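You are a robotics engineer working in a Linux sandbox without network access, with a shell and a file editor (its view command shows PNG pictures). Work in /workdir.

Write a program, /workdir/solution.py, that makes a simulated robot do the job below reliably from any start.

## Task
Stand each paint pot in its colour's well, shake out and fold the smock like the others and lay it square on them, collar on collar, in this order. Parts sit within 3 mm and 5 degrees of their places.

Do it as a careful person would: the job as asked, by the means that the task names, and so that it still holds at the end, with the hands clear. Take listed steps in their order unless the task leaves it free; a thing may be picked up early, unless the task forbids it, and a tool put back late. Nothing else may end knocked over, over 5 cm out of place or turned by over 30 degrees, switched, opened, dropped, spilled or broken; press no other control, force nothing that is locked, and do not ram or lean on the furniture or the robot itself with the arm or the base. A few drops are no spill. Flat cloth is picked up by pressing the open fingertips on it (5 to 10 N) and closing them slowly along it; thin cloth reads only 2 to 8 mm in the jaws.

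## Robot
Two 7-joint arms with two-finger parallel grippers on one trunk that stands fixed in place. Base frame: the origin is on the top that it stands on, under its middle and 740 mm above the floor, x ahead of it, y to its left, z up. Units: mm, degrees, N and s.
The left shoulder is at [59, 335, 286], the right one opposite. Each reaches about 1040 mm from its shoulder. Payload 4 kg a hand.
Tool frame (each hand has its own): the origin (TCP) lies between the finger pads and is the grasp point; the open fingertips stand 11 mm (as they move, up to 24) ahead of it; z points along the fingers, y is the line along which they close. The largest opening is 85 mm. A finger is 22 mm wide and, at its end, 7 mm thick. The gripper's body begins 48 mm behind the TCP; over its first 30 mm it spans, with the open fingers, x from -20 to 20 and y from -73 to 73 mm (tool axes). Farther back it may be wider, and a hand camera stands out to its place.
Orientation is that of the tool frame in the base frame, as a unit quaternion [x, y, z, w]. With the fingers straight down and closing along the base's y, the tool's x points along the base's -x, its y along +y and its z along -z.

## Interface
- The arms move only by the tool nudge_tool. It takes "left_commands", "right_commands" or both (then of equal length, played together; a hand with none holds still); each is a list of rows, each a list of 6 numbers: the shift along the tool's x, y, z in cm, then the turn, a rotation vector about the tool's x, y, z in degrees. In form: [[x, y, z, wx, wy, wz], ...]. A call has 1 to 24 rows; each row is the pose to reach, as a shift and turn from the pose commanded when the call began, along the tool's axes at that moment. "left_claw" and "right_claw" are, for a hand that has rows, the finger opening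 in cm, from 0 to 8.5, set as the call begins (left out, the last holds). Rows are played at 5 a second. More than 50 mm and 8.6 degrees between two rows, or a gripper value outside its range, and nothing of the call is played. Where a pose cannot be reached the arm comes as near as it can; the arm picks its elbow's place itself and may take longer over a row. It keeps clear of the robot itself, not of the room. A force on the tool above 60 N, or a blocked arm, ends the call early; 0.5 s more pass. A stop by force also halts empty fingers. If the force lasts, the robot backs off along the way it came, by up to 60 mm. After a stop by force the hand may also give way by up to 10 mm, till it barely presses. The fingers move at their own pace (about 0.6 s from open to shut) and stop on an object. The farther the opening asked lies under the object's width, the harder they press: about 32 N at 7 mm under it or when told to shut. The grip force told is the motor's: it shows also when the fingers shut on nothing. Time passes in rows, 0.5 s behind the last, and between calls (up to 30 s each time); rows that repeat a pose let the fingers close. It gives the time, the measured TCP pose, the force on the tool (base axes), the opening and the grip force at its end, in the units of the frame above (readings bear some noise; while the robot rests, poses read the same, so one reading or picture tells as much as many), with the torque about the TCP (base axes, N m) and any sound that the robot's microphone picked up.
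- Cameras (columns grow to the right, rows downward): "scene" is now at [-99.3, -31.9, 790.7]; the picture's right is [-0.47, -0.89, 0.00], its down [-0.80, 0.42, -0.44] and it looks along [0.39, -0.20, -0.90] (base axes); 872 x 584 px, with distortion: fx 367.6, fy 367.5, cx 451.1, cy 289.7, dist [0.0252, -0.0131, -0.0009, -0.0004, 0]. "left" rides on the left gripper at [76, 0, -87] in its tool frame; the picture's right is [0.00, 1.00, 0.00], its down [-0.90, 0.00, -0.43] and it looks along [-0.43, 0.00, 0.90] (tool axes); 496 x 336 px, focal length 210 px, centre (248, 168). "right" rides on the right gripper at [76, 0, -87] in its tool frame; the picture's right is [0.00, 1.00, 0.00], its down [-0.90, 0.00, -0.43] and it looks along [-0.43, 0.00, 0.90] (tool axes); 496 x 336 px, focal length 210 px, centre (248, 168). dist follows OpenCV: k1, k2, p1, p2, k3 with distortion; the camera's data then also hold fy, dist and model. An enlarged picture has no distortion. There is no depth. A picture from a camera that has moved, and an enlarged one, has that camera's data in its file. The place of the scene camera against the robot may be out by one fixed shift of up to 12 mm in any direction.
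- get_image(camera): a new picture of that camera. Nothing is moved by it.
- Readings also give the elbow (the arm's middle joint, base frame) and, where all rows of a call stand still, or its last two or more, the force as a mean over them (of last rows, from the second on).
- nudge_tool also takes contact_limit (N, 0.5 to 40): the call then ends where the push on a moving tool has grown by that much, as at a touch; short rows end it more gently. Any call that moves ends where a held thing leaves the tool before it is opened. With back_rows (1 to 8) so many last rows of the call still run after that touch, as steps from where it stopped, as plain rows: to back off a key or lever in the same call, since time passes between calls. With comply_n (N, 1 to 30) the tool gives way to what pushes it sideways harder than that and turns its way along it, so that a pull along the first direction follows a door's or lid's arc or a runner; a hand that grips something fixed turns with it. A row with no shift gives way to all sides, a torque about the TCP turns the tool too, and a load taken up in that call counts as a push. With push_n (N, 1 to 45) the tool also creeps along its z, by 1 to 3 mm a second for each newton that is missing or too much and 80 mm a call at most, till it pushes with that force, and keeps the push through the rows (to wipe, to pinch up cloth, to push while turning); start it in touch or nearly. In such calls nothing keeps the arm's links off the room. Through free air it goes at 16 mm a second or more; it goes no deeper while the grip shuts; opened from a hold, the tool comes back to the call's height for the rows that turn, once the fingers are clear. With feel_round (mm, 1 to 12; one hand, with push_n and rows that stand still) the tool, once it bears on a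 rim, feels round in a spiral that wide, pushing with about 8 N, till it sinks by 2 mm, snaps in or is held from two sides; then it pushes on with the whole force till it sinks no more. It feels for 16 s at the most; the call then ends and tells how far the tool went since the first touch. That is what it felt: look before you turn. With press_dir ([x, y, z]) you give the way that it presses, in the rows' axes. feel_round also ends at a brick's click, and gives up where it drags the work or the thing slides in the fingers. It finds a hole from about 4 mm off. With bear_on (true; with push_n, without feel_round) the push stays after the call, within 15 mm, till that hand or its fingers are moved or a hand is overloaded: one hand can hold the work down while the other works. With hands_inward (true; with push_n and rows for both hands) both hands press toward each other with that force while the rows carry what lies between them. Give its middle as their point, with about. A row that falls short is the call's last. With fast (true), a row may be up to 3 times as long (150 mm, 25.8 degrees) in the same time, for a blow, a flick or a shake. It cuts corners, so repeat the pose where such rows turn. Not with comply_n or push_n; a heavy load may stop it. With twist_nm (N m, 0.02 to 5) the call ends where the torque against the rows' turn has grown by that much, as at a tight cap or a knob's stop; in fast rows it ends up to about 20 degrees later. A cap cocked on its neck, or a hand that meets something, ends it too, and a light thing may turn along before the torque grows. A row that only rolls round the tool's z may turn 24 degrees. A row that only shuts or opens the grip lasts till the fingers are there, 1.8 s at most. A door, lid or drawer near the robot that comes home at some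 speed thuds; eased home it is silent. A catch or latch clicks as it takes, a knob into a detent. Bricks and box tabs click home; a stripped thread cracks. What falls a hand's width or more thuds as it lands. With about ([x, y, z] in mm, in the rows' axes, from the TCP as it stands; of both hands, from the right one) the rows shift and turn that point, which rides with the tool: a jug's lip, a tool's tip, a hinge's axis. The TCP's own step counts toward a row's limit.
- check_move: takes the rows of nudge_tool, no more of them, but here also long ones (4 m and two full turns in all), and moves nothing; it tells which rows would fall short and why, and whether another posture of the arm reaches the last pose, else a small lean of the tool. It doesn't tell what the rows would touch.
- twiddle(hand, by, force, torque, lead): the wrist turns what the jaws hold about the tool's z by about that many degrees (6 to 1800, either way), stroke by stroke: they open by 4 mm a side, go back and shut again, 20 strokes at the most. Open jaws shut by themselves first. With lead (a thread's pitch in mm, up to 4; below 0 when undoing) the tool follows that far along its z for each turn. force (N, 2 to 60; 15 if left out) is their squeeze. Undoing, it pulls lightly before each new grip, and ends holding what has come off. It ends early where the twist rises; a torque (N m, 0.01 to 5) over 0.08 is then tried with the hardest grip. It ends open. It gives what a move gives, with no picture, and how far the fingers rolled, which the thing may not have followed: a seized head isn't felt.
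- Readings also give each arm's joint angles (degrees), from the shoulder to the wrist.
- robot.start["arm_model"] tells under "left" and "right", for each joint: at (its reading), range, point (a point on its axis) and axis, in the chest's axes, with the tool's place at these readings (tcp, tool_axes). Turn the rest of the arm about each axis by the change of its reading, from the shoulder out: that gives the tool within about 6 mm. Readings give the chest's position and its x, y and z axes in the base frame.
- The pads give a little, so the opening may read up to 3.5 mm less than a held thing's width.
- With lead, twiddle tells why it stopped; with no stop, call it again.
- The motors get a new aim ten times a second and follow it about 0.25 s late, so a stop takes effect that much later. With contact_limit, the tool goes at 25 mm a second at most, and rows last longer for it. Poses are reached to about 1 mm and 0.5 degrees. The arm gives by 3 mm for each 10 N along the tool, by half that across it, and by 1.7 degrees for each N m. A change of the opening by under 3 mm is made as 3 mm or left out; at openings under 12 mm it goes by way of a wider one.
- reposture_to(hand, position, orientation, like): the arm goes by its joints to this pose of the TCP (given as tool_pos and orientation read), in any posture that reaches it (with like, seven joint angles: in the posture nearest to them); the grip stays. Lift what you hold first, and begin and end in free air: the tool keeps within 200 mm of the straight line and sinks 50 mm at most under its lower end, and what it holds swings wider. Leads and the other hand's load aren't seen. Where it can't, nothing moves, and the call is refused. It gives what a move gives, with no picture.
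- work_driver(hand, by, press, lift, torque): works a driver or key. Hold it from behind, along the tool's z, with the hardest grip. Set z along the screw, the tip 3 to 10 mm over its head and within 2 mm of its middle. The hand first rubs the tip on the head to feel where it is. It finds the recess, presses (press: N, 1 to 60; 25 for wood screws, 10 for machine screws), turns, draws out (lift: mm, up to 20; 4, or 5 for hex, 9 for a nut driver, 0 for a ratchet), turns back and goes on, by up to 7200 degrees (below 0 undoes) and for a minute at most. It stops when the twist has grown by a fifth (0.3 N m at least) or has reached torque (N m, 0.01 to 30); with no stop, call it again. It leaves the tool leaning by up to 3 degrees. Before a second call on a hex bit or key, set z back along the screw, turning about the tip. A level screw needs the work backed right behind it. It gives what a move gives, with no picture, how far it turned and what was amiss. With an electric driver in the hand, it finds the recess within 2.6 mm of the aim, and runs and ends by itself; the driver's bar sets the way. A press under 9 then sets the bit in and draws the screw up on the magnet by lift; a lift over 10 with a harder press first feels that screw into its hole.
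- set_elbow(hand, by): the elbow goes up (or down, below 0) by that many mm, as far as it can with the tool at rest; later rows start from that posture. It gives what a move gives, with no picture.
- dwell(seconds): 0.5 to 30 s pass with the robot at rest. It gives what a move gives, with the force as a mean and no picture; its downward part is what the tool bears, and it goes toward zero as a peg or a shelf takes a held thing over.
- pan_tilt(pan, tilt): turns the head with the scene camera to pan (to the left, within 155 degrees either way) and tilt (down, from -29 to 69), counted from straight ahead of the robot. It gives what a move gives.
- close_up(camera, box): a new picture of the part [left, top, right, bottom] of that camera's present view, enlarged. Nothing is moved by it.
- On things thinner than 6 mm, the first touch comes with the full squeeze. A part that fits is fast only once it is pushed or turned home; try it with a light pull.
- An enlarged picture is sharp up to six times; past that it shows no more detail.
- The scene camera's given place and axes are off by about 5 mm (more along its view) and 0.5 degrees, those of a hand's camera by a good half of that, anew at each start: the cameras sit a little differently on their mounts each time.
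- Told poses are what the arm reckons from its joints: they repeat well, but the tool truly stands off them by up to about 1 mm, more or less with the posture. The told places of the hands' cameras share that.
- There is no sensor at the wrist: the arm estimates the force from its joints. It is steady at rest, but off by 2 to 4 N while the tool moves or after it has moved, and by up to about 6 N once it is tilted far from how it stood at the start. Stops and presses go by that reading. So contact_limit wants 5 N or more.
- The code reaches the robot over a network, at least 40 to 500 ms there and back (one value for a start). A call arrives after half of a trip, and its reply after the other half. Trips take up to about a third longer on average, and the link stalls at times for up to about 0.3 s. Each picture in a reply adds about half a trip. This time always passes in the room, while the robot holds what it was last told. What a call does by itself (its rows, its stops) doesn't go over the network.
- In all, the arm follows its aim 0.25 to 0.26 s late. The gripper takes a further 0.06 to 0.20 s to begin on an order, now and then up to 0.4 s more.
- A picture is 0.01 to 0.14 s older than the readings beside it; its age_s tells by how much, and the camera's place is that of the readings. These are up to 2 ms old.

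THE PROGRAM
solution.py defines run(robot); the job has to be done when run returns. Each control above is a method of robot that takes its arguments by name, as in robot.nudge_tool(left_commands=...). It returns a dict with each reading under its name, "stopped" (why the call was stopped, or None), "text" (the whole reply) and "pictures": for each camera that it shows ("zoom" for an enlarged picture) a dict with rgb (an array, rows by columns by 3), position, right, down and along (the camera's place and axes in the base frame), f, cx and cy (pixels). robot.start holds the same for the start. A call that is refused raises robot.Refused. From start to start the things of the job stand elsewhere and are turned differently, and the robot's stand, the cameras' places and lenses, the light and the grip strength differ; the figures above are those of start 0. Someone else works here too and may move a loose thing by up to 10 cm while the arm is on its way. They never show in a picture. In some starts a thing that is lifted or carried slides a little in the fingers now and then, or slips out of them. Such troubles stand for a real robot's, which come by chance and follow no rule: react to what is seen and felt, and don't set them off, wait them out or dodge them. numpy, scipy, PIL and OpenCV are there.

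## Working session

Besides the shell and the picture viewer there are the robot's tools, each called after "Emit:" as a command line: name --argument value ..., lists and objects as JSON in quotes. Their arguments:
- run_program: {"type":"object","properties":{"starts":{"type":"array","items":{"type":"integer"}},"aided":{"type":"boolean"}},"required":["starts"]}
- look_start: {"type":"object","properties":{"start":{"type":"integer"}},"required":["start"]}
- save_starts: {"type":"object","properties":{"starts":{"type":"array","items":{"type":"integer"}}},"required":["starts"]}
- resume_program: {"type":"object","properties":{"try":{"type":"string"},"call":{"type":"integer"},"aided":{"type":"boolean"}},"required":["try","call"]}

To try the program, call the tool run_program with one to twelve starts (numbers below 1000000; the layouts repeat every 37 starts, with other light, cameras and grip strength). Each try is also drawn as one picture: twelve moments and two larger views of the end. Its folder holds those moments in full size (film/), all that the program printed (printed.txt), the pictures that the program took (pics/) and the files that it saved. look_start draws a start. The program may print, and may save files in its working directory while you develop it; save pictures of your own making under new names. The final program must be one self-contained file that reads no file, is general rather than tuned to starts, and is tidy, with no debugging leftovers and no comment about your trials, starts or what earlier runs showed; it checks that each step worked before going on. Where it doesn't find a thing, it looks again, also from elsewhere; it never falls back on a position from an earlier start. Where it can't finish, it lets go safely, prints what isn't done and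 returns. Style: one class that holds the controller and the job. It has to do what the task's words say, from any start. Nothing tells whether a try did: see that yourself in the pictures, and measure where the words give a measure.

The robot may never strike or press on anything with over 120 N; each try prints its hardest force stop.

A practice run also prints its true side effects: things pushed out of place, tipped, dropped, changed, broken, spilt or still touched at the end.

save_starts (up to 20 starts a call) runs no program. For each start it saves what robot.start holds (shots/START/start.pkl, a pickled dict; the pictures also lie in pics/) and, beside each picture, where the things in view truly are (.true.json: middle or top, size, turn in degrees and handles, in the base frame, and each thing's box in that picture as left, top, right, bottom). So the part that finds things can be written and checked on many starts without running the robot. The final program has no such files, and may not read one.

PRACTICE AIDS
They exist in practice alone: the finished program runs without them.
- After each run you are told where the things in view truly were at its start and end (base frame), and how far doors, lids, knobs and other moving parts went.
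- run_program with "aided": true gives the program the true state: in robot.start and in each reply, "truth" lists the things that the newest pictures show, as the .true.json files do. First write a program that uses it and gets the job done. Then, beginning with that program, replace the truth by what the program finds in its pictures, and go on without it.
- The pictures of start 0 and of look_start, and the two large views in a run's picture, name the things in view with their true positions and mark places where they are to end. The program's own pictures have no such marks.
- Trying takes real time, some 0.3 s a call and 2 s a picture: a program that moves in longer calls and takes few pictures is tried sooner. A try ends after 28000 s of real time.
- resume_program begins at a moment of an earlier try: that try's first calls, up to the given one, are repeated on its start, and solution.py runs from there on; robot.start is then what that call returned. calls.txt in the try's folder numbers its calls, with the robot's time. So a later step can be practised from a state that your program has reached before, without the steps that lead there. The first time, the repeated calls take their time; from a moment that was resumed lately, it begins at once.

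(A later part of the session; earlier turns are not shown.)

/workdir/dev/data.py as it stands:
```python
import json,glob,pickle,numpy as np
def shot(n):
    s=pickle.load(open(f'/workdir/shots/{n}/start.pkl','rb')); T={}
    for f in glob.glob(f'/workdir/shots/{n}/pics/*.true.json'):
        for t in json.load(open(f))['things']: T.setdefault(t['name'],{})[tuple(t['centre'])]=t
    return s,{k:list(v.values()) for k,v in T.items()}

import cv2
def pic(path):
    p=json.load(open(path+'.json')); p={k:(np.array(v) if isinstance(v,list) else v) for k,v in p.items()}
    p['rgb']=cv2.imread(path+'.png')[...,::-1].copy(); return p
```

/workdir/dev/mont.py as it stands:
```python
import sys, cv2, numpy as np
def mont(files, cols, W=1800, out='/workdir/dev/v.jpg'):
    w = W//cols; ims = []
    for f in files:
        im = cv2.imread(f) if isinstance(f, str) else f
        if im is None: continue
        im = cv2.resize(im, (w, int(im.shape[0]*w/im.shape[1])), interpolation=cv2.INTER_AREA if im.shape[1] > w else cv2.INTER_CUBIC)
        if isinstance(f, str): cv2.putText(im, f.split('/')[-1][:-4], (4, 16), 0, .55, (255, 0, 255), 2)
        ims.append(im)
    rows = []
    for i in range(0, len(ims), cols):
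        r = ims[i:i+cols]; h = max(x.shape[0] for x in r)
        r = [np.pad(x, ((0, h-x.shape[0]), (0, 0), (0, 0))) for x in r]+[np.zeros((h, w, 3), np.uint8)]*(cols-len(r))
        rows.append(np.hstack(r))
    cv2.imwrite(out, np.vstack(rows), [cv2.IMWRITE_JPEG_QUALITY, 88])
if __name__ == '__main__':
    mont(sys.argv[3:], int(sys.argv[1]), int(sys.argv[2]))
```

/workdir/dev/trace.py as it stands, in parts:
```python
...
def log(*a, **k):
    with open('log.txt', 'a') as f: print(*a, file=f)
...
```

View /workdir/dev/v.jpg

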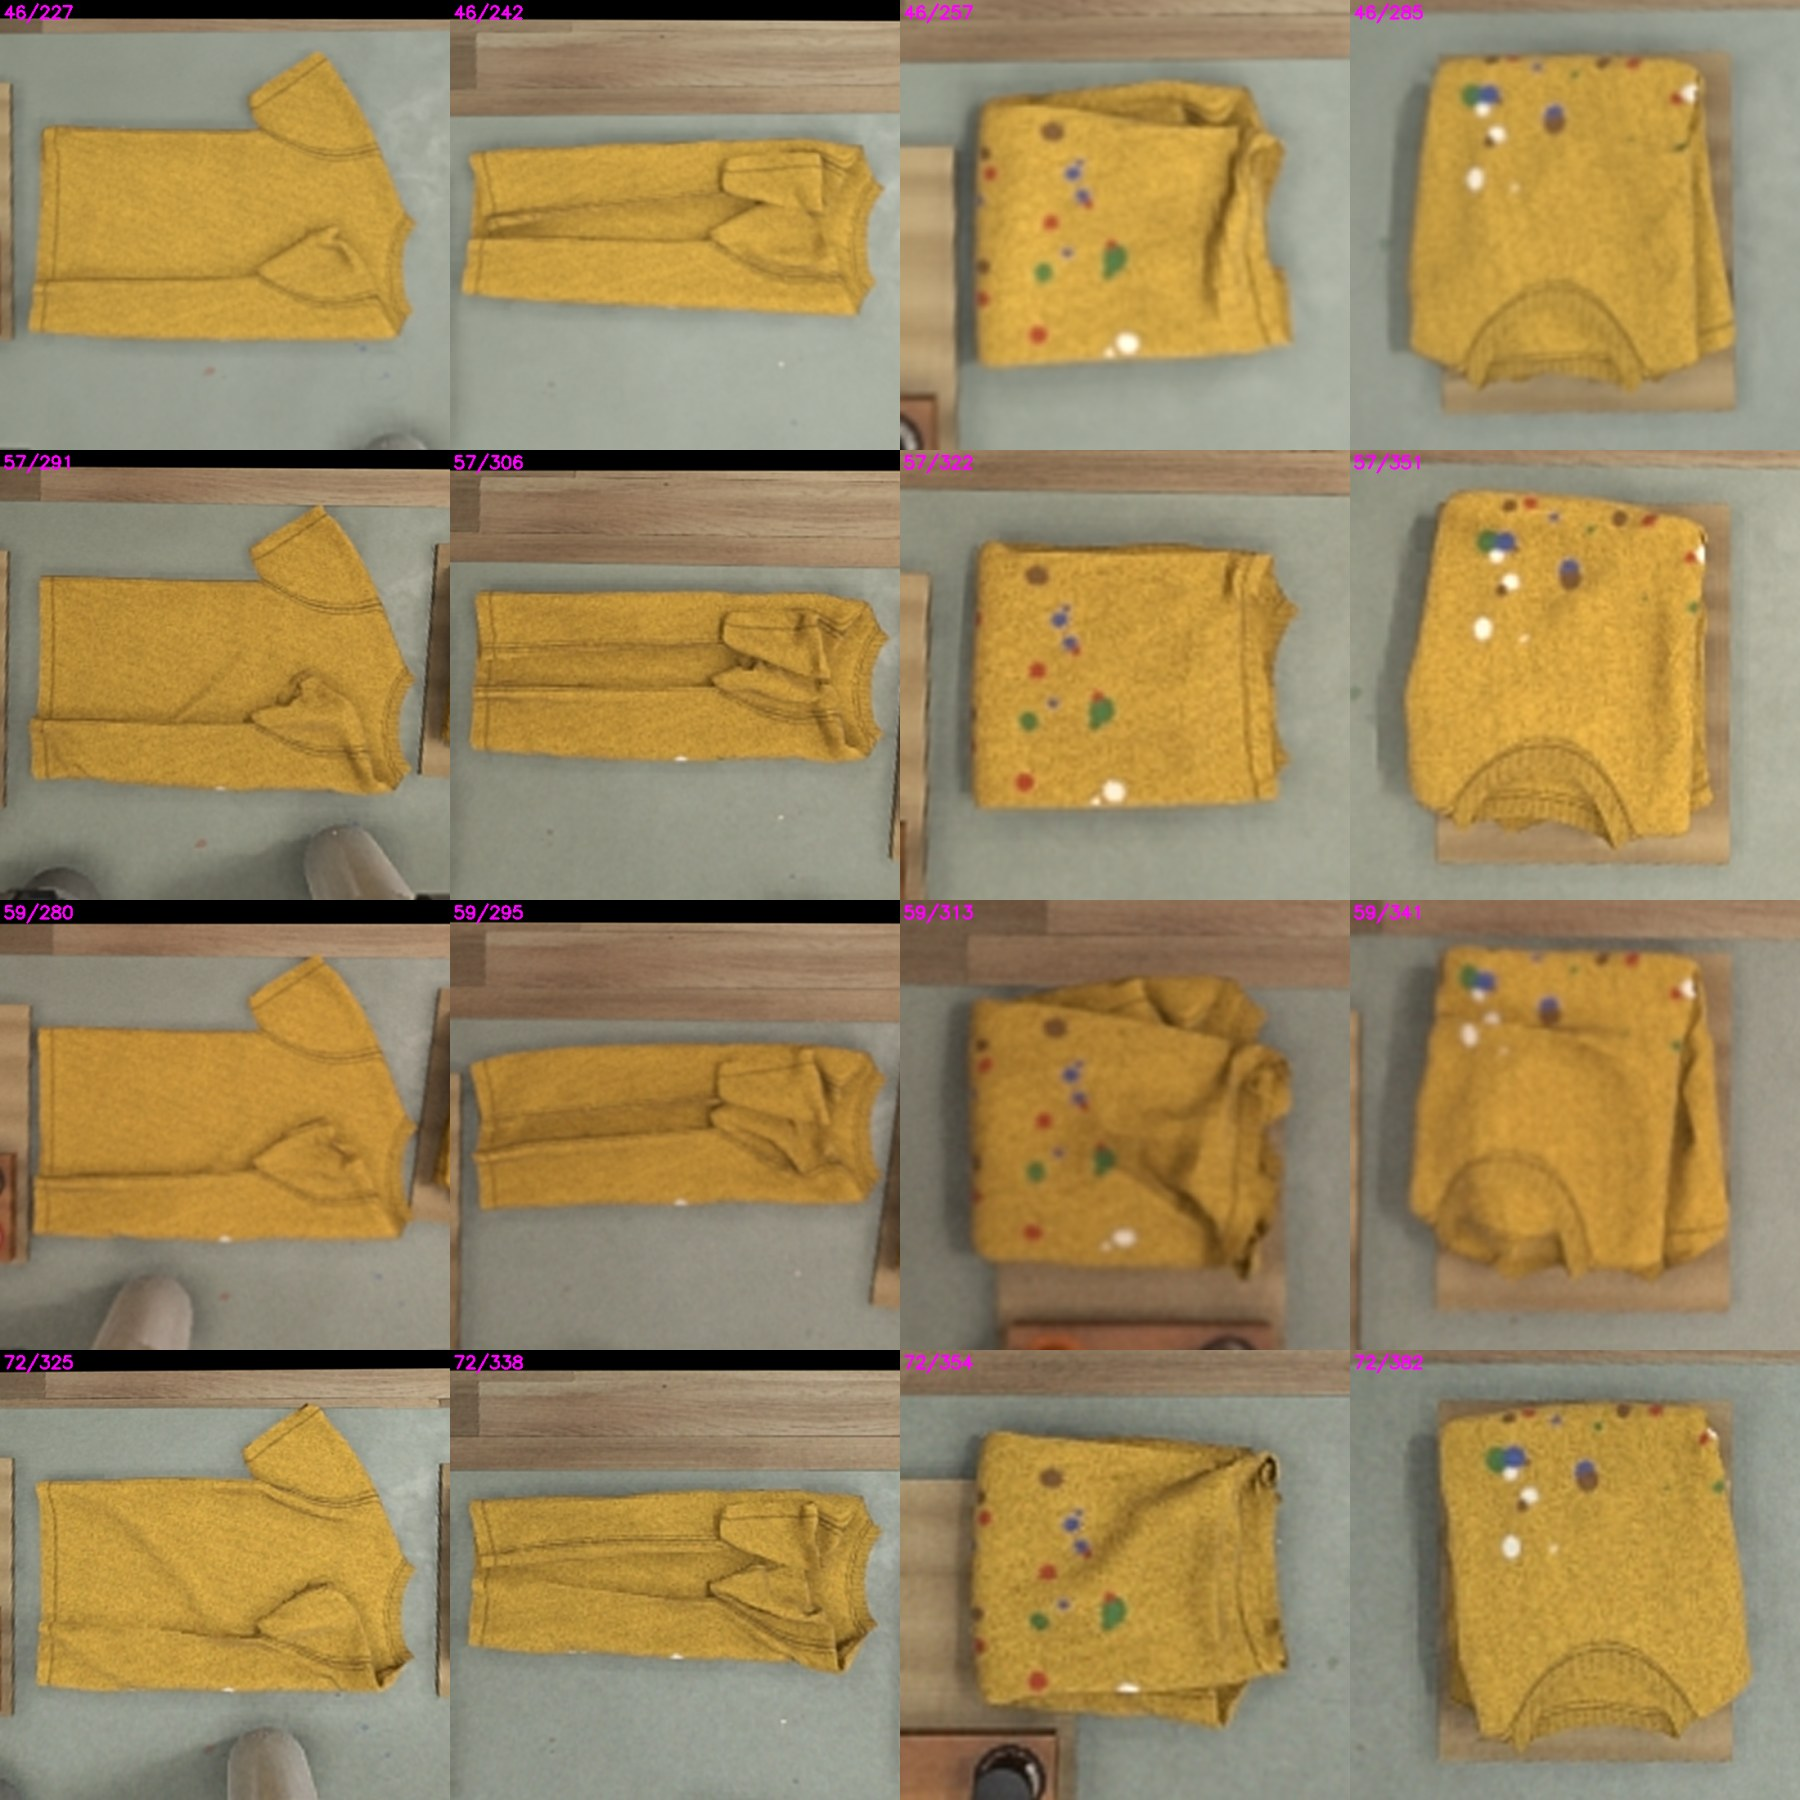

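```bash
cd /workdir/dev && python show.py 5 2000 '045_start43/*_smock' '045_start43/*_tail' && grep -E "NOTE (pinch|span|fit)|SHORT|REFUSED" ../runs/045_start43/log.txt | cut -c1-200 | tail -42
```

```text
   SHORT {'right': array([133.7,  92.3,  39. ,  75. ,   0. ,   0. ])}
   SHORT {'right': array([174.3,  51.4,  40.9,  90. ,   0. ,   0. ])}
   SHORT {'right': array([257.6,  50.8,  39.4,  60. ,   0. ,   0. ])}
   SHORT {'right': array([215.2,   4.4,  39.2,  90. ,  -0. , -20. ])}
NOTE fit [ 908.8 -730.4  177. ] [-237.2 -157. ] misfit 10.1 hem 291 neck -20 area 291 [  5.1 198.5  93.9  70.   -2.7] True False
NOTE pinch {'right': array([ 570.6, -702.4,    7. , -113.7,   -0. ,   -0. ])}
NOTE pinch {'left': array([531.6,  65.3,   7. , 297.7,   0. ,  -0. ])}
   SHORT {'left': array([499.6, 248.7, 420. , -45.4,   0. ,   0. ]), 'right': array([ 881.5, -133.1,  420. ,  -28.2,    0. ,    0. ])}
NOTE span 415.95866276598946
NOTE fit [ 254.  -250.3    6.8] [ -85.4 -132.5] misfit 6.8 hem -79 neck 208 area 859 [  1.8 144.4 111.6  26.5  -1.6] True False
NOTE pinch {'left': array([ 239.4, -102.5,    7. ,    6.8,    0. ,    0. ]), 'right': array([565.6, -15.4,   7. , -28.2,   0. ,  -0. ])}
   SHORT {'left': array([508.8, 239.5, 420. , -52.7,   0. ,   0. ]), 'right': array([770.5, -22.1, 477.4, -88.1,   0. ,   0. ])}
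NOTE span 317.3014916931865
NOTE fit [268.4   1.1 319.5] [ -97.4 -132.5] misfit 8.6 hem 86 neck 100 area 925 [  3.6  -7.4   4.2 -12.3  -3.2] True False
NOTE pinch {'right': array([268.4, -76.3,   7. , 346.3,   0. ,  -0. ])}
NOTE pinch {'left': array([553.3,  12.5,   7. , 298.5,   0. ,  -0. ])}
   SHORT {'left': array([499.6, 248.7, 420. , -44.1,   0. ,   0. ]), 'right': array([ 881.5, -133.1,  420. ,  -27.8,    0. ,    0. ])}
NOTE span 424.62586200598116
NOTE fit [ 431.  -459.6   83.2] [ -64.8 -132.5] misfit 4.7 hem -92 neck 226 area 951 [ -0.3 157.1 130.1 -12.6  10.5] True False
NOTE pinch {'right': array([433.2, -54. ,   7. , 272.5,   0. ,  -0. ])}
NOTE pinch {'left': array([516.2,  -8.5,   7. , 308. ,   0. ,  -0. ])}
   SHORT {'left': array([499.6, 248.7, 420. , -45.3,   0. ,   0. ]), 'right': array([ 881.5, -133.1,  420. ,  -38.4,    0. ,    0. ])}
NOTE span 417.2231498582004
NOTE fit [381.5 -50.  287.2] [-103.4 -134.5] misfit 6.6 hem 117 neck -51 area 702 [  1.6  23.5 125.   73.4   0.8] True False
NOTE fit [382.9 -49.5 287.2] [-104.5 -134.5] misfit 6.9 hem 117 neck -47 area 695 [  1.9  23.7 120.6  77.   -1. ] True False
NOTE fit [ 201.9 -232.6  -15.8] [-104.4 -134.5] misfit 6.8 hem -117 neck 87 area 697 [  1.8 181.9  -9.   13.6   6. ] True False
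NOTE pinch {'right': array([ 545.6, -370.2,    7. ,  -36.5,    0. ,   -0. ])}
NOTE pinch {'left': array([453.9, -63.4,   7. , 324.8,   0. ,  -0. ])}
   SHORT {'left': array([499.6, 248.7, 420. , -44.5,   0. ,   0. ]), 'right': array([ 881.5, -133.1,  420. ,  -54.1,    0. ,    0. ])}
NOTE span 421.102137205299
NOTE fit [376.8 -64.1 285. ] [ -94.5 -137.5] misfit 4.7 hem 128 neck -21 area 792 [-0.3 35.4 95.4 90.7 -1.2] True False
NOTE fit [377.2 -63.2 284.2] [ -95.  -137.5] misfit 4.7 hem 129 neck -21 area 792 [-0.3 35.6 95.5 93.2 -1.3] True False
NOTE fit [378.3 -61.7 284.2] [ -95.2 -137.5] misfit 4.6 hem 130 neck -21 area 792 [-0.4 37.2 95.  92.3 -1.1] True False
NOTE pinch {'right': array([ 528.7, -388.4,    7. ,  -72.5,    0. ,   -0. ])}
NOTE pinch {'left': array([458.4, -49.7,   7. , 322. ,   0. ,  -0. ])}
   SHORT {'left': array([499.6, 248.7, 420. , -44.6,   0. ,   0. ]), 'right': array([ 881.5, -133.1,  420. ,  -51.9,    0. ,    0. ])}
NOTE span 328.27174493028974
NOTE fit [ 180.9 -147.   345. ] [-126.9 -139. ] misfit 11.4 hem -73 neck 128 area 633 [  6.4 137.8  32.2  -1.9   4.5] True False
NOTE pinch {'right': array([ 512.7, -381.6,    7. ,  -80.1,    0. ,   -0. ])}
NOTE pinch {'left': array([462.5, -23.8,   7. , 317.8,   0. ,  -0. ])}
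   SHORT {'left': array([499.6, 248.7, 420. , -45.8,   0. ,   0. ]), 'right': array([ 881.5, -133.1,  420. ,  -48.6,    0. ,    0. ])}
NOTE span 441.235349269834
```

View /workdir/dev/v.jpg

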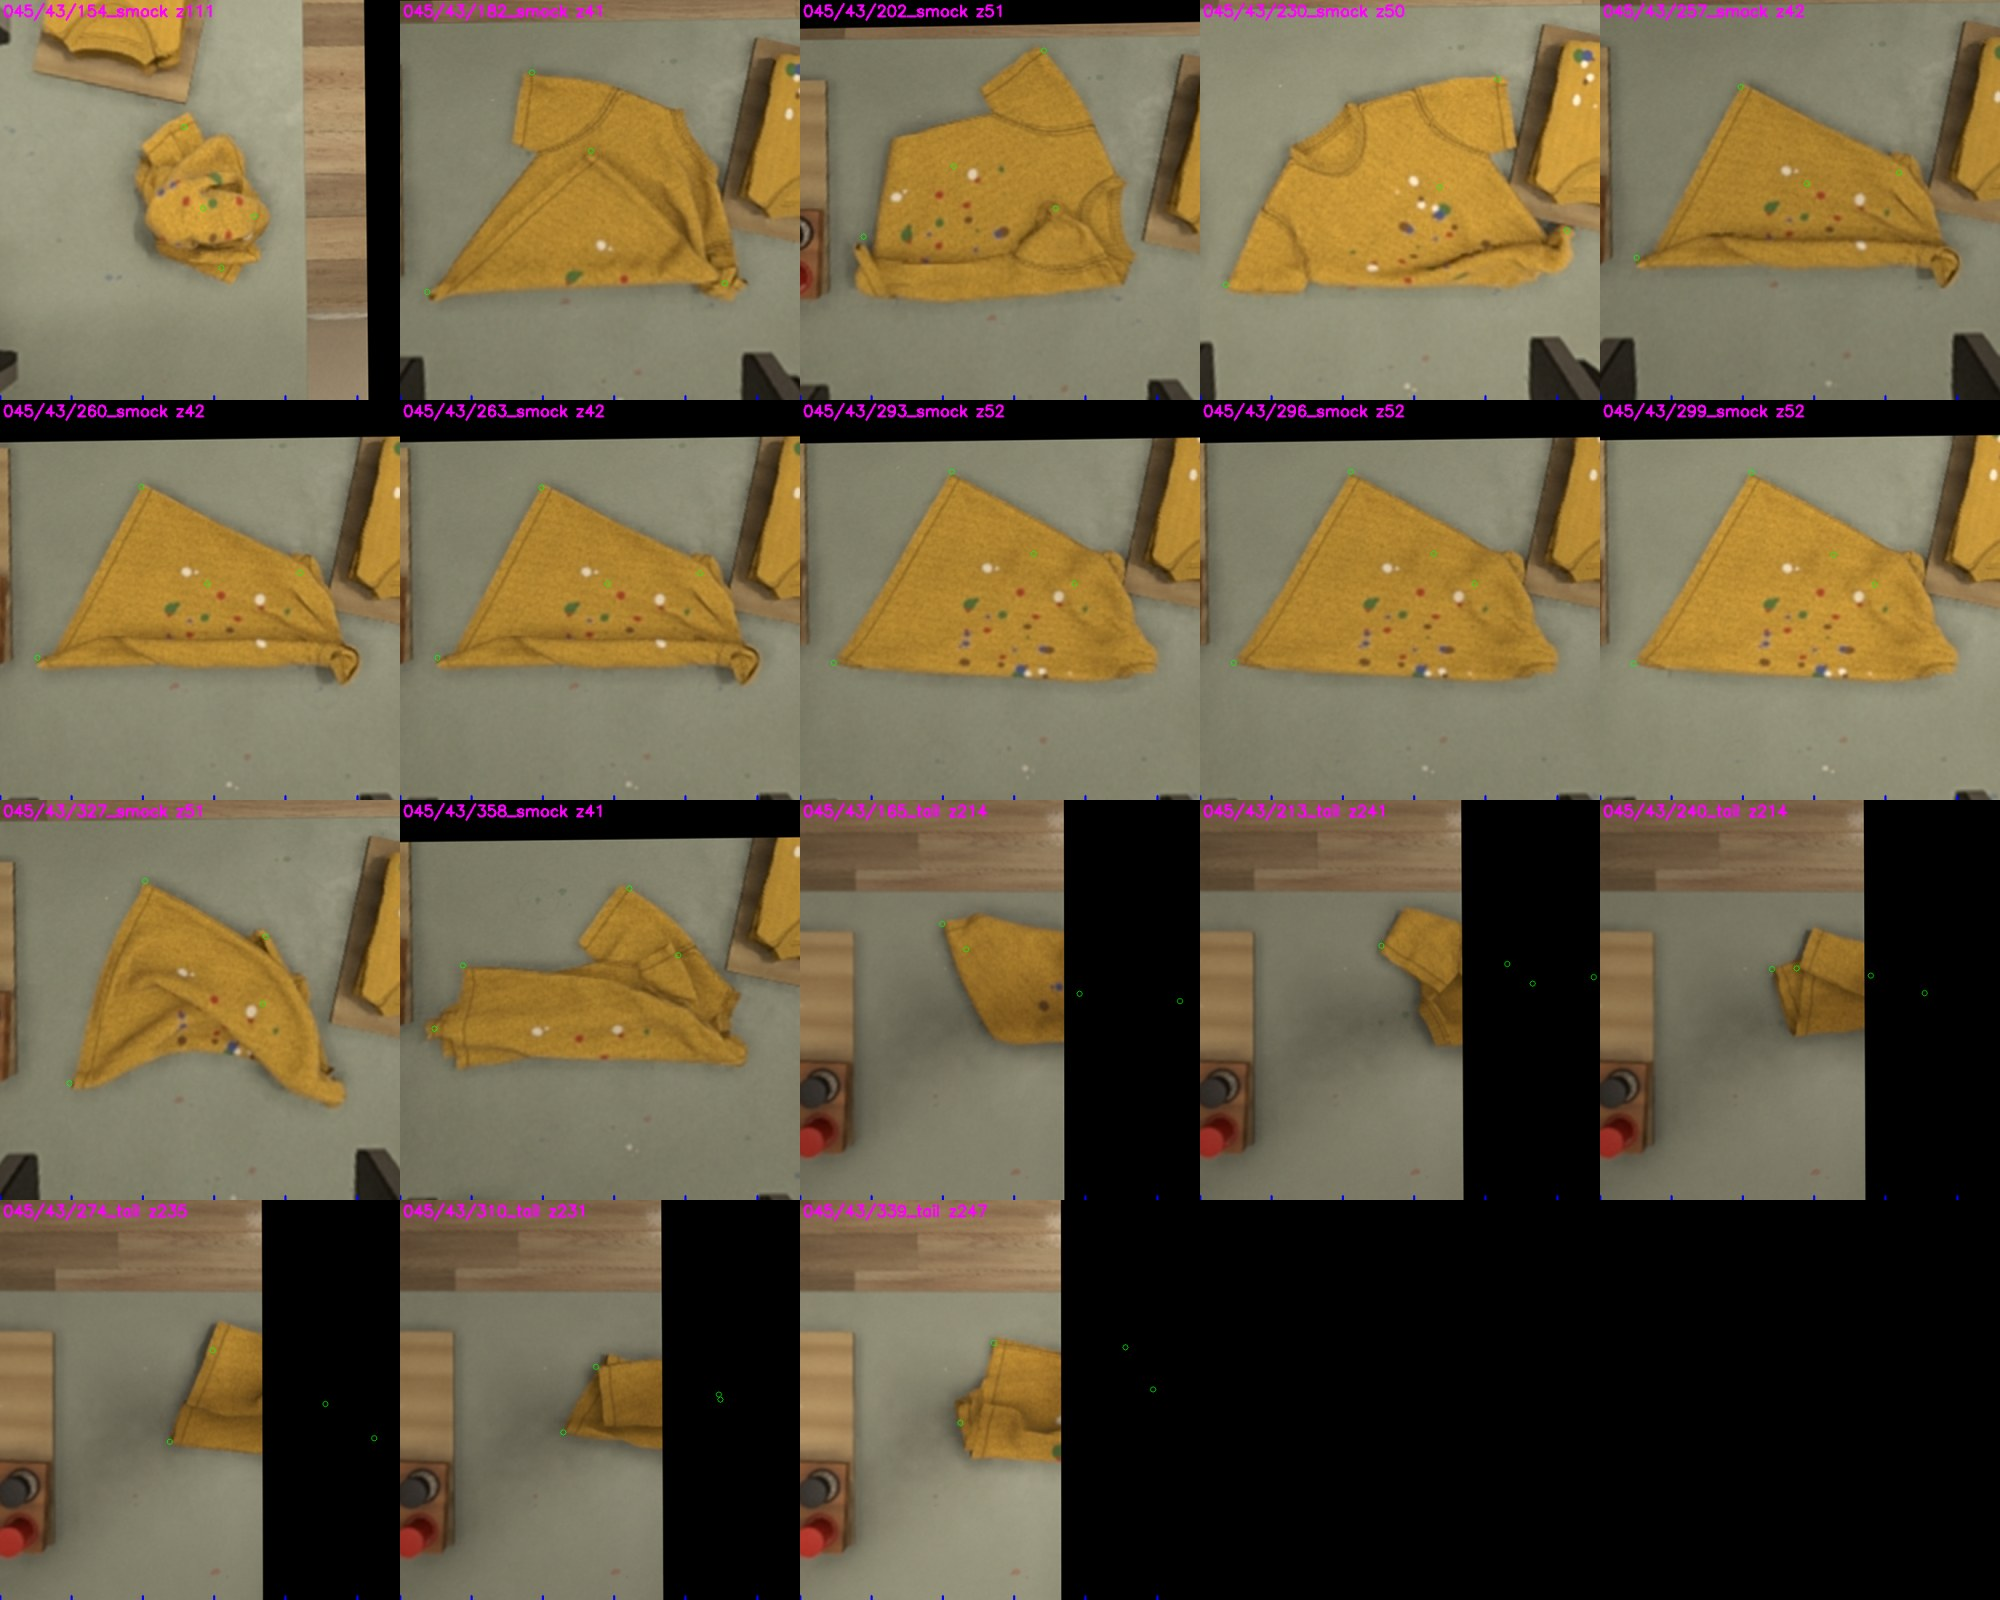

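```bash
cd /workdir/dev && cat > t_trans.py <<'E'
import glob,re,sys
rows=[]
for f in sorted(glob.glob('/workdir/runs/0[34]*_start*/log.txt')):
    run=int(f.split('/')[3][:3])
    if run<36: continue
    ev=[];n=0
    for l in open(f):
        m=re.match(r'\[(\d+)\] get_image',l)
        if m: n=int(m.group(1))
        m=re.match(r'NOTE fit \[([^]]*)\] .*misfit ([\d.]+) hem (-?\w+) neck (-?\w+) area (\d+)',l)
        if m: ev.append(['fit',float(m.group(1).split()[2]),float(m.group(2)),m.group(3),m.group(4),int(m.group(5)),n])
        elif l.startswith('NOTE pinch'): ev.append(['pinch',2 if 'left' in l and 'right' in l else 1])
        elif l.startswith('NOTE span'): ev.append(['span',float(l.split()[2])])
        elif l.startswith('NOTE folded'): ev.append(['folded'])
    for i,e in enumerate(ev):
        if e[0]=='fit' and e[5]>350:
            nxt=[]
            for k in ev[i+1:]:
                nxt.append(k)
                if k[0] in('fit','folded'): break
            if not nxt or nxt[-1][0]!='fit': continue
            act='none' if nxt[0][0]=='fit' else 'side' if nxt[0]==['pinch',2] else 'ends'
            sp=[k[1] for k in nxt if k[0]=='span']
            rows.append((e[5],e[2],e[1],act,round(sp[0]) if sp else None,nxt[-1][5],nxt[-1][2],f.split('/')[3],e[6]))
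for r in sorted(rows):
    if r[0]<870 or r[1]>6.5 or r[3]!='side': print(r)
E
python t_trans.py
```

```text
(497, 9.6, 151.5, 'ends', 487, 823, 5.3, '044_start36', 54)
(623, 7.6, 84.8, 'ends', 500, 783, 7.1, '045_start59', 400)
(646, 7.4, 298.5, 'side', None, 649, 7.6, '045_start38', 349)
(649, 7.6, 298.5, 'ends', 504, 935, 3.4, '045_start38', 361)
(656, 7.4, 299.2, 'side', None, 646, 7.4, '045_start38', 337)
(695, 6.9, 287.2, 'none', None, 697, 6.8, '045_start43', 260)
(697, 6.8, -15.8, 'ends', 421, 792, 4.7, '045_start43', 263)
(702, 6.6, 287.2, 'none', None, 695, 6.9, '045_start43', 257)
(735, 7.2, 324.0, 'side', 305, 913, 7.5, '044_start13', 53)
(783, 7.1, 40.5, 'ends', 519, 674, 8.6, '045_start59', 428)
(785, 3.9, 309.0, 'side', 359, 1111, 3.2, '043_start22', 289)
(792, 4.6, 284.2, 'ends', 328, 633, 11.4, '045_start43', 299)
(792, 4.7, 284.2, 'none', None, 792, 4.6, '045_start43', 296)
(792, 4.7, 285.0, 'none', None, 792, 4.7, '045_start43', 293)
(799, 7.5, 308.2, 'side', 324, 913, 8.3, '044_start9', 56)
(823, 3.7, 313.5, 'side', 358, 1016, 4.4, '045_start59', 236)
(823, 5.3, 319.5, 'side', 356, 975, 5.5, '044_start36', 87)
(825, 4.3, 314.2, 'side', 356, 902, 7.3, '045_start57', 209)
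(825, 5.7, 313.5, 'side', 358, 1009, 4.7, '043_start7', 203)
(829, 4.7, 319.5, 'side', 340, 956, 7.5, '044_start12', 53)
(831, 5.0, 314.2, 'side', 356, 966, 5.7, '043_start18', 214)
(831, 5.0, 314.2, 'side', 356, 1006, 7.8, '044_start18', 51)
(838, 3.7, 312.8, 'side', 349, 1028, 4.5, '043_start33', 224)
(839, 4.2, 317.2, 'side', 355, 1022, 4.0, '044_start22', 54)
(840, 4.4, 361.5, 'side', 359, 926, 6.1, '044_start6', 53)
(840, 6.2, 310.5, 'side', 355, 1049, 4.4, '045_start70', 207)
(844, 7.3, 276.0, 'side', 272, 926, 6.1, '044_start20', 80)
(849, 4.6, 312.0, 'side', 352, 984, 6.0, '044_start0', 53)
(856, 3.9, 316.5, 'side', 355, 913, 6.4, '043_start34', 177)
(859, 6.8, 6.8, 'side', 317, 925, 8.6, '045_start43', 182)
(860, 4.2, 239.2, 'side', 358, 1035, 2.5, '043_start0', 479)
(870, 7.0, 301.5, 'side', 358, 997, 4.6, '044_start34', 99)
(902, 7.3, 276.8, 'side', 300, 1021, 3.2, '045_start57', 230)
(909, 5.1, 52.5, 'ends', 482, 860, 4.2, '043_start0', 450)
(913, 7.5, 271.5, 'side', 331, 990, 4.8, '044_start13', 75)
(913, 8.3, 268.5, 'ends', 388, 721, 7.8, '044_start9', 78)
(925, 8.6, 319.5, 'ends', 425, 951, 4.7, '045_start43', 202)
(934, 4.4, 181.5, 'ends', 455, 870, 7.0, '044_start34', 67)
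(944, 3.9, 182.2, 'none', None, 939, 4.0, '044_start34', 51)
(945, 3.3, 177.0, 'ends', 457, 785, 3.9, '043_start22', 259)
(951, 4.7, 83.2, 'ends', 417, 702, 6.6, '045_start43', 230)
(956, 7.5, 269.2, 'side', 357, 1071, 3.1, '044_start12', 73)
(962, 6.8, 113.2, 'ends', 396, 909, 5.1, '043_start0', 420)
(1006, 7.8, 268.5, 'side', 359, 1034, 3.2, '044_start18', 72)
(1077, 3.5, 266.2, 'ends', 494, 656, 7.4, '045_start38', 303)
```

```bash
cd /workdir/dev && python show.py 5 2000 '045_start38/*_smock' '045_start72/2[2-9]*_smock' '045_start72/3[0-2]*_smock' && grep -E "NOTE (pinch|span|fit)|SHORT|REFUSED" ../runs/045_start38/log.txt | cut -c1-200 | tail -42
```

```text
NOTE pinch {'right': array([ 214. , -710.4,    7. ,  201.2,   -0. ,   -0. ])}
NOTE pinch {'left': array([ 524.7, -253.1,    7. ,  250.8,   -7.9,  -22.7])}
   SHORT {'left': array([633.6, -78.1, 420. , -89.5,   0. ,  -0. ]), 'right': array([ 631.2, -618.1,  420. ,  -71.2,    0. ,   -0. ])}
NOTE span 477.3557519543209
NOTE fit [  85.9 -229.7  319.5] [-191.1  180.8] misfit 4.2 hem -89 neck 209 area 936 [ -0.8 154.4 113.  -13.7   3.4] True False
NOTE pinch {'left': array([ 216.6, -124.5,    7. ,  319.5,    0. ,   -0. ]), 'right': array([ 474.1, -299.5,    7. ,  284.5,    0. ,   -0. ])}
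NOTE span 356.33477024171594
NOTE fit [ 263.1 -136.7  275.2] [-213.8  181.8] misfit 6.2 hem 47 neck 79 area 958 [ 1.2 18.5 -4.8  1.5  2.6] False True
NOTE pinch {'left': array([ 400.6, -136.4,    7. ,  275.2,    0. ,   -0. ]), 'right': array([ 497.4, -463.4,    7. ,  240.2,   -0. ,   -0. ])}
NOTE span 359.0175779997863
NOTE fit [ 324.8 -125.4  268.5] [-235.2  179.3] misfit 3.1 hem 91 neck 88 area 1110 [ -1.9  -2.   -8.2 -15.6  -3. ] True True
NOTE pinch {'left': array([ 473.6, -135.6,    7. ,  268.5,   -0. ,   -0. ]), 'right': array([ 515.1, -471.3,    7. ,  233.5,   -0. ,   -0. ])}
NOTE span 358.6937796105747
NOTE fit [ 325.9 -120.5  273. ] [-233.5  180.8] misfit 3.6 hem 92 neck 111 area 1140 [ -1.4  -1.2  15.2 -15.8   4.6] False True
NOTE pinch {'left': array([ 458.4, -122.4,    7. ,  273. ,    0. ,   -0. ]), 'right': array([ 545.3, -453.8,    7. ,  238. ,   -0. ,   -0. ])}
NOTE span 358.0464063745637
NOTE fit [ 301.1 -114.4  270.8] [-232.8  179.3] misfit 4.8 hem 70 neck 75 area 1000 [-0.2 -5.4 -1.3 14.8 -2.4] True True
NOTE pinch {'left': array([ 443.1, -124.1,    7. ,  270.8,    0. ,   -0. ]), 'right': array([ 504. , -451.5,    7. ,  235.8,   -0. ,   -0. ])}
   SHORT {'left': array([ 633.4, -113.1,  420. , -100.3,    0. ,   -0. ]), 'right': array([ 631.8, -483.1,  480.4, -134.7,    0. ,   -0. ])}
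NOTE span 338.7863384664452
NOTE fit [ 316.5 -128.5  268.5] [-228.3  180.3] misfit 4.1 hem 87 neck 85 area 1070 [ -0.9  -6.1 -10.5  -6.1  -3.4] False False
NOTE pinch {'left': array([ 461.4, -143.1,    7. ,  268.5,   -0. ,   -0. ]), 'right': array([ 507.8, -476.1,    7. ,  233.5,   -0. ,   -0. ])}
NOTE span 358.88778619572247
NOTE fit [ 323.7 -126.1  266.2] [-239.5  178.8] misfit 3.5 hem 86 neck 73 area 1077 [ -1.5  -7.3   0.6 -15.4   4.2] True True
NOTE pinch {'right': array([ 249.4, -531.7,    7. , -104.7,   -0. ,   -0. ])}
NOTE pinch {'left': array([ 463.4, -200.9,    7. ,  263.8,   -0. ,   -0. ])}
   SHORT {'left': array([633.6, -78.1, 420. , -90.6,   0. ,  -0. ]), 'right': array([ 631.2, -618.1,  420. ,  -84.5,    0. ,   -0. ])}
NOTE span 493.51509171603215
NOTE fit [  92.2 -176.6  299.2] [-219.1  175.8] misfit 7.4 hem -100 neck 78 area 656 [  2.4 165.2  -3.7  27.9   4.4] True False
NOTE pinch {'left': array([228.7, -99.7,   7. , 284.2,   0. ,  -0. ]), 'right': array([ 382.7, -352.6,    7. ,  264.2,   -0. ,   -0. ])}
NOTE fit [  98.9 -176.6  298.5] [-226.3  175.3] misfit 7.4 hem -99 neck 76 area 646 [  2.4 164.4  -2.4  29.2   3.7] True False
NOTE pinch {'left': array([ 232.9, -111.3,    7. ,  298.5,    0. ,   -0. ]), 'right': array([ 387.1, -356.3,    7. ,  263.5,   -0. ,   -0. ])}
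NOTE fit [ 100.4 -173.8  298.5] [-230.4  174.8] misfit 7.6 hem -101 neck 77 area 649 [  2.6 165.6  -3.1  30.2   4.5] True False
NOTE pinch {'right': array([ 262.1, -549.5,    7. ,  -74.5,    0. ,   -0. ])}
NOTE pinch {'left': array([ 488.2, -149.5,    7. ,  260.8,   -0. ,   -0. ])}
   SHORT {'left': array([633.6, -78.1, 420. , -90.4,   0. ,  -0. ]), 'right': array([ 631.2, -618.1,  420. ,  -81.6,    0. ,   -0. ])}
NOTE span 504.32404934381964
NOTE fit [  86.2 -218.2  320.2] [-193.8  180.8] misfit 3.4 hem -91 neck 206 area 935 [ -1.6 156.4 110.2 -13.5   1.1] True False
NOTE pinch {'left': array([ 201.5, -101.7,    7. ,  350.2,    0. ,   -0. ]), 'right': array([ 474.2, -282.9,    7. ,  285.2,    0. ,   -0. ])}
NOTE span 359.42024475334
NOTE fit [ 305.6 -140.7  271.5] [-252.1  177.3] misfit 5.4 hem 62 neck 96 area 1036 [ 0.4  3.2  0.4 -7.6  2.5] False True
NOTE pinch {'left': array([ 443.5, -146.4,    7. ,  271.5,    0. ,   -0. ]), 'right': array([ 517.9, -481.8,    7. ,  236.5,   -0. ,   -0. ])}
```

View /workdir/dev/v.jpg

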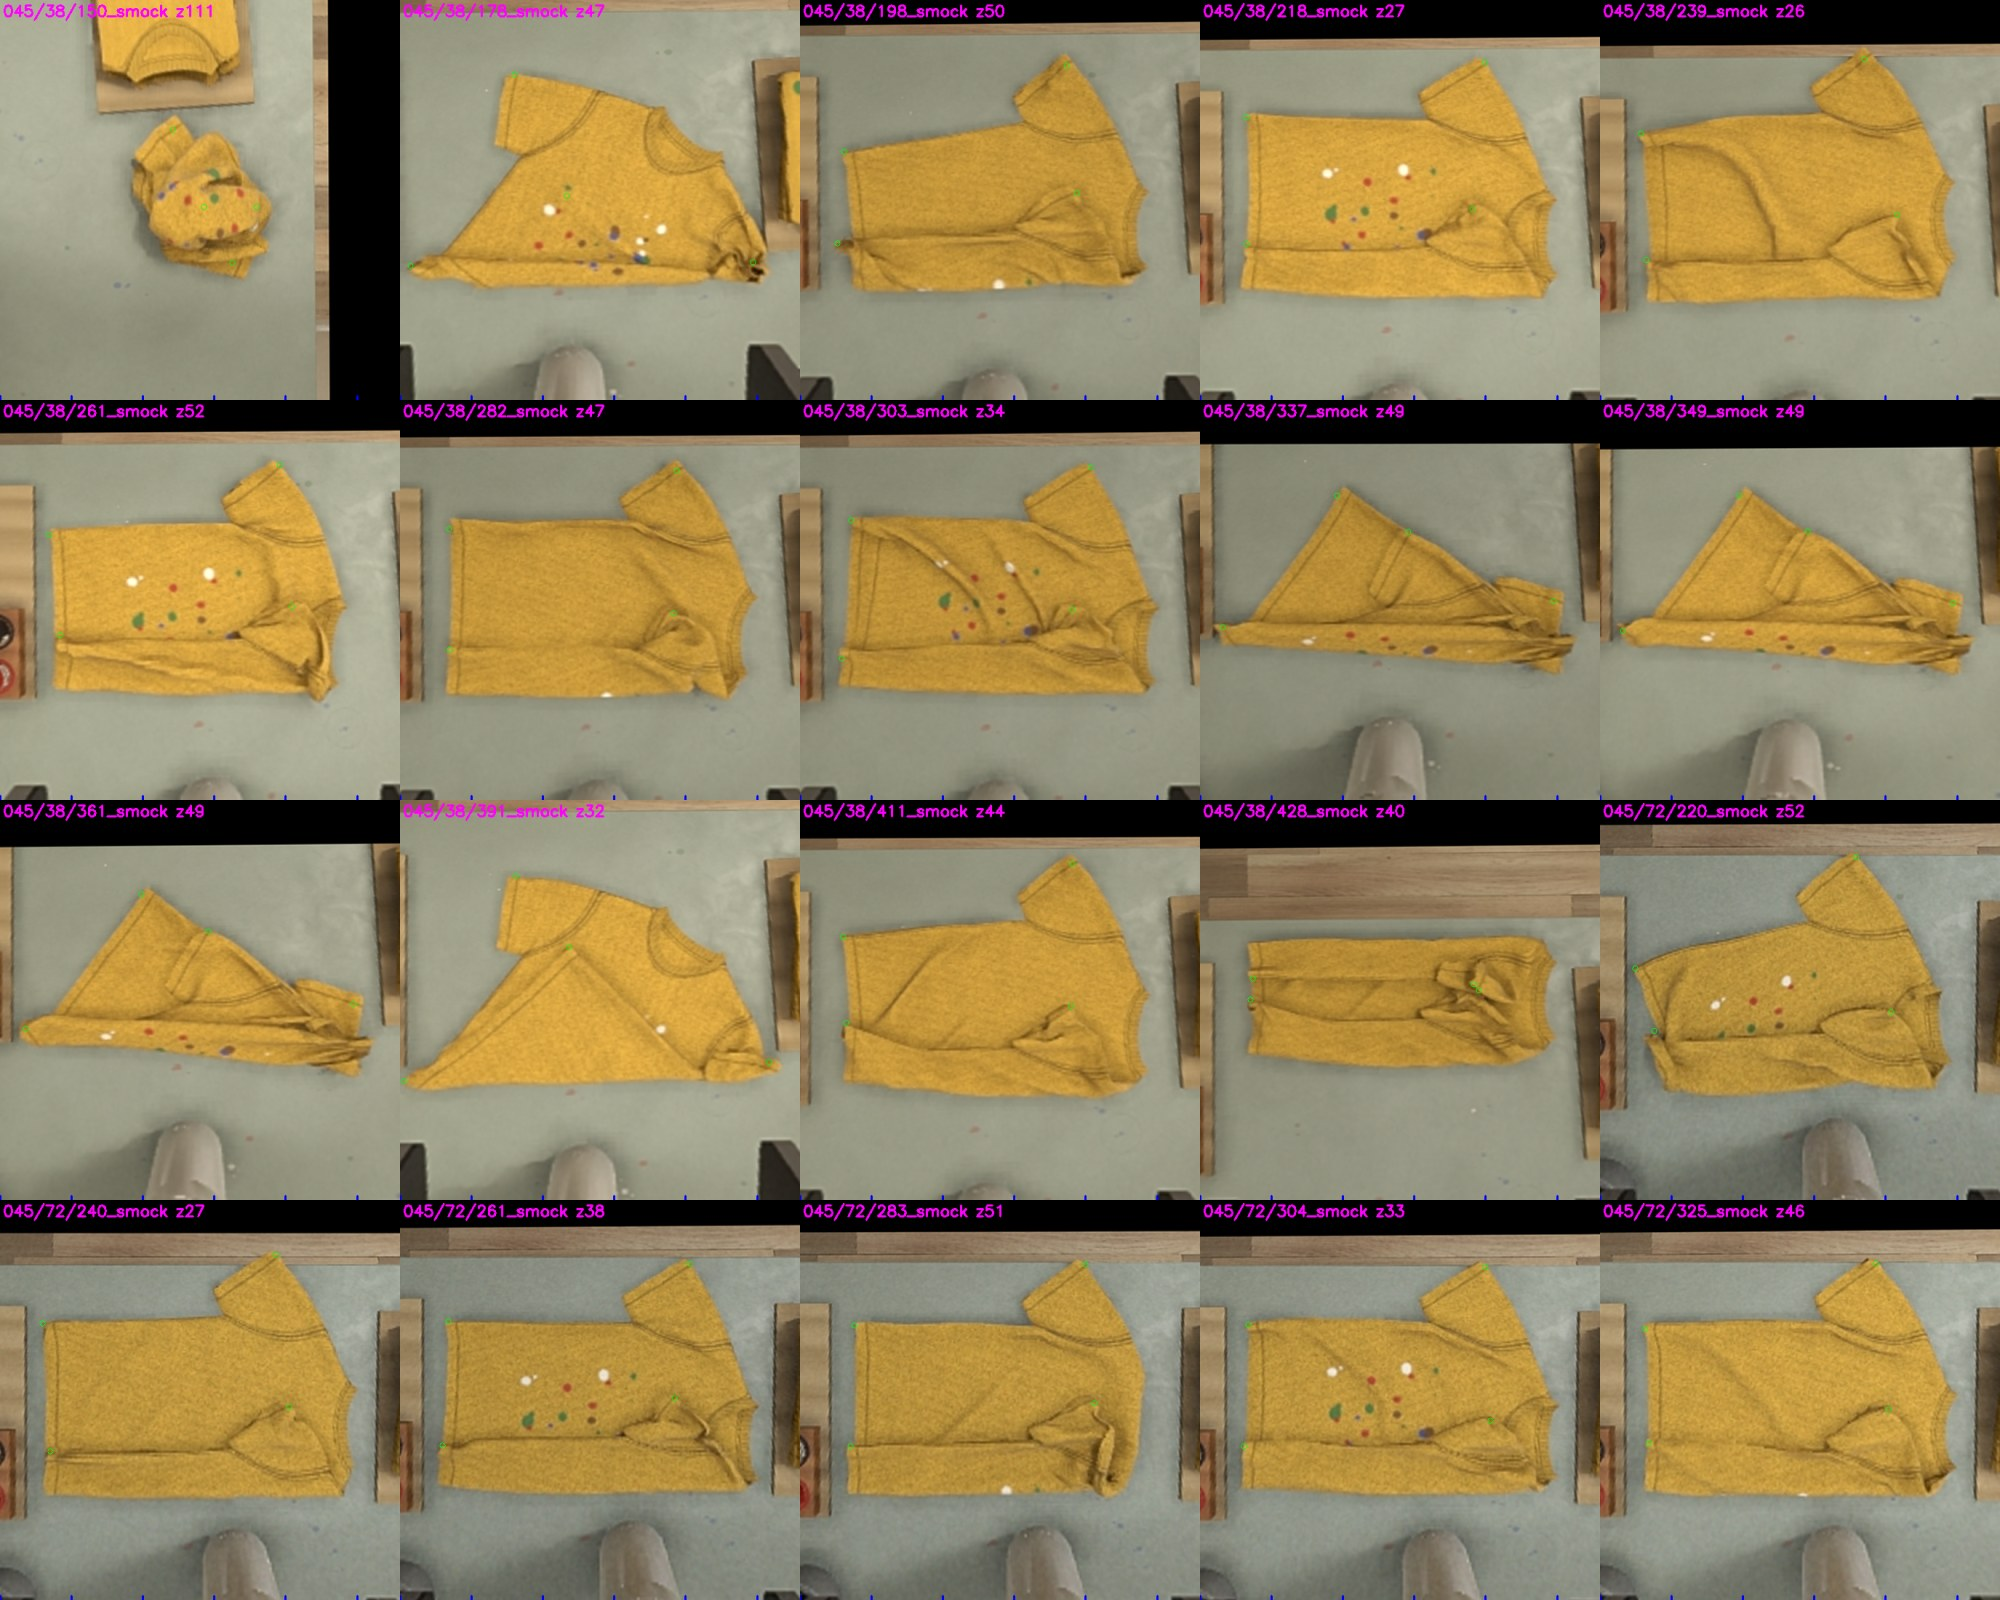

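```bash
cd /workdir/dev && cat t_mock.py && cat t_fit.py | head -40
```

```text
"""plays the last stage on a robot that just follows, and reports gaps, rolls and leans"""
import sys,pickle,glob
sys.path.insert(0,'/workdir/dev')
from job import *
from data import shot
np.set_printoptions(precision=0,suppress=True,linewidth=220)
class Mock(Job):
    def __init__(s,n):
        st,T=shot(n)
        class R: start=st
        Job.__init__(s,R)
        pb=T['pots board'][0]; a=pb['yaw']-90; s.forward=heading(a); s.leftward=across(s.forward); PB=np.array(pb['centre'][:2])
        s.far=PB@s.forward+209; s.left=PB@s.leftward+514
        s.wells={c:PB+s.spot(u,v) for c,(u,v) in zip(COLOURS,[(-112,-58),(-52,58),(-112,58),(-112,0),(-52,-58)])}; s.seated=set(COLOURS)
        top=[t for t in T.get('folded smock',[]) if t['centre'][2]>30]
        s.pile=np.r_[top[0]['centre'][:2],wrap(top[0]['yaw']+90)] if top else None
        s.P={h:s.rest_pose(h) for h in HANDS}; s.state={h+'_wrist_force':[0,0,7] for h in HANDS}; s.V=V
    def where(s,h): return s.P[h].copy()
    def width(s,h): return 3
    def grip(s,*a,**k): pass
    def raise_elbow(s,h): pass
    def unwind(s,h): s.P[h]=s.rest_pose(h)
    def look(s,c): return None
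    def find_pile(s): s.overlook(s.pile[:2],-90); print('    pile',s.pile); return True
    def lies_square(s,l): s.overlook(s.pile[:2],-90); return True
    def folded_to(s,length,height):
        a=bearing(s.forward)
        frame=np.r_[s.lane()+211*s.leftward,a-90] if length<300 else np.r_[s.spot(s.far-118,s.holder()@s.leftward-130),a-90]
        cells=placed((grid((0,0),1,1/40).reshape(-1,2)+[0,1])*[90,length/2]*([.87,1] if length>300 else 1),frame); s.overlook(cells.mean(0))
        return cells,frame,np.array([180,length])
    def note(s,*a):
        if s.V: print('   ',*a)
    def play(s,paths,claws=None,**o):
        g=[];R={h:[] for h in paths};S={h:[] for h in paths}
        for i in range(len(next(iter(paths.values())))):
            for h in paths: s.P[h]=paths[h][i]; R[h].append(s.posture(h,s.P[h])[3]); S[h].append(s.slack(h,s.P[h]).min())
            g.append(s.gap(s.P))
        bad=min(g)<35 or any(min(S[h])<-8 or max(map(abs,R[h]))>165 for h in paths)
        if s.V or bad: print('  !' if bad else '   ','n',len(g),'gap',round(min(g)),*[f'{h[0]} {s.P[h]} roll {min(R[h]):.0f}..{max(R[h]):.0f} slack {min(S[h]):.0f}' for h in paths])
V=len(sys.argv)>2
for st in (range(37) if sys.argv[1]=='all' else sys.argv[1].split(',')):
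    j=Mock(st)
    if j.pile is None: continue
    print('start',st,'holder',j.holder(),'pile',j.pile)
    j.check_wells=None
    ok=j.fold_hem(); home=j.pile
    pack=j.folded_to(211,28); j.find_pile(); ok=[ok,j.slide_pile(j.landing(*pack[1:])), j.stack(0), j.slide_pile(home)]
    if not all(ok) or norm(j.pile[:2]-home[:2])>10: print('   FAIL',ok,j.pile-home)
import sys,glob,pickle,time
sys.path.insert(0,'/workdir/dev')
from job import *
from mont import mont
np.set_printoptions(precision=0,suppress=True,linewidth=200)
def load(f):
    p=pickle.load(open(f,'rb'))
    run=f.rsplit('/',1)[0]
    memos=sorted(glob.glob(run+'/memo_*.pkl'))
    j=Job.__new__(Job); j.__dict__.update(pickle.load(open(memos[-1],'rb'))); j.state=p['state']
    cam='right'
    t=cv2.GaussianBlur(p['rgb'].astype(np.float32),(0,0),.7)/p['table'][cam]
    if p['rgb'].shape[:2]==(336,496) and abs(p['f']-210)<15: t[int(CLEAR_ROWS*len(t)):]=np.nan
    p['tones']=t
    return j,p
def view(j,p,centre,reach=330,z=8,step=1.2):
    a=np.arange(reach,-reach,-step)
    pts=centre+a[:,None,None]*j.forward+a[None,:,None]*j.leftward
    uv=project(p,lifted(pts,z)).astype(np.float32)
    im=cv2.remap(p['rgb'][...,::-1],uv[...,0],uv[...,1],cv2.INTER_CUBIC)
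    px=lambda q:np.stack([(reach-(q-centre)@j.leftward)/step,(reach-(q-centre)@j.forward)/step],-1).round().astype(np.int32)
    return im,px
def dense(P,n=12):
    return np.vstack([np.linspace(a,b,n) for a,b in zip(P,np.roll(P,-1,0))])
FULL=np.vstack([HALF_OUTLINE,HALF_OUTLINE[::-1]*[-1,1]])
if __name__=='__main__':
    ims=[]
    for pat in sys.argv[3:]:
      for f in sorted(glob.glob('/workdir/runs/'+pat+'.pkl')):
        j,p=load(f)
        points,known,patches=j.cloth_patches(p,8,j.pile); cloth=patches[0]
        t=time.time()
        o=outline_of(points,known,cloth)
        frame,crease,misfit=fit_smock(o,long_sides(points[cloth]))
        print(f[14:],frame,np.array(crease),round(misfit,1),round(time.time()-t,1),'area',cloth.sum()*9//100)
        im,px=view(j,p,points[cloth].mean(0))
        q=placed(dense(FULL),frame); m,past=mirrored(q,*crease); q=np.where(past[:,None]>0,m,q)
        for a in px(o): cv2.circle(im,tuple(a),1,(255,0,0),-1)
        for a in px(q): cv2.circle(im,tuple(a),2,(0,0,255),-1)
        for t in p['truth'] or []:
```

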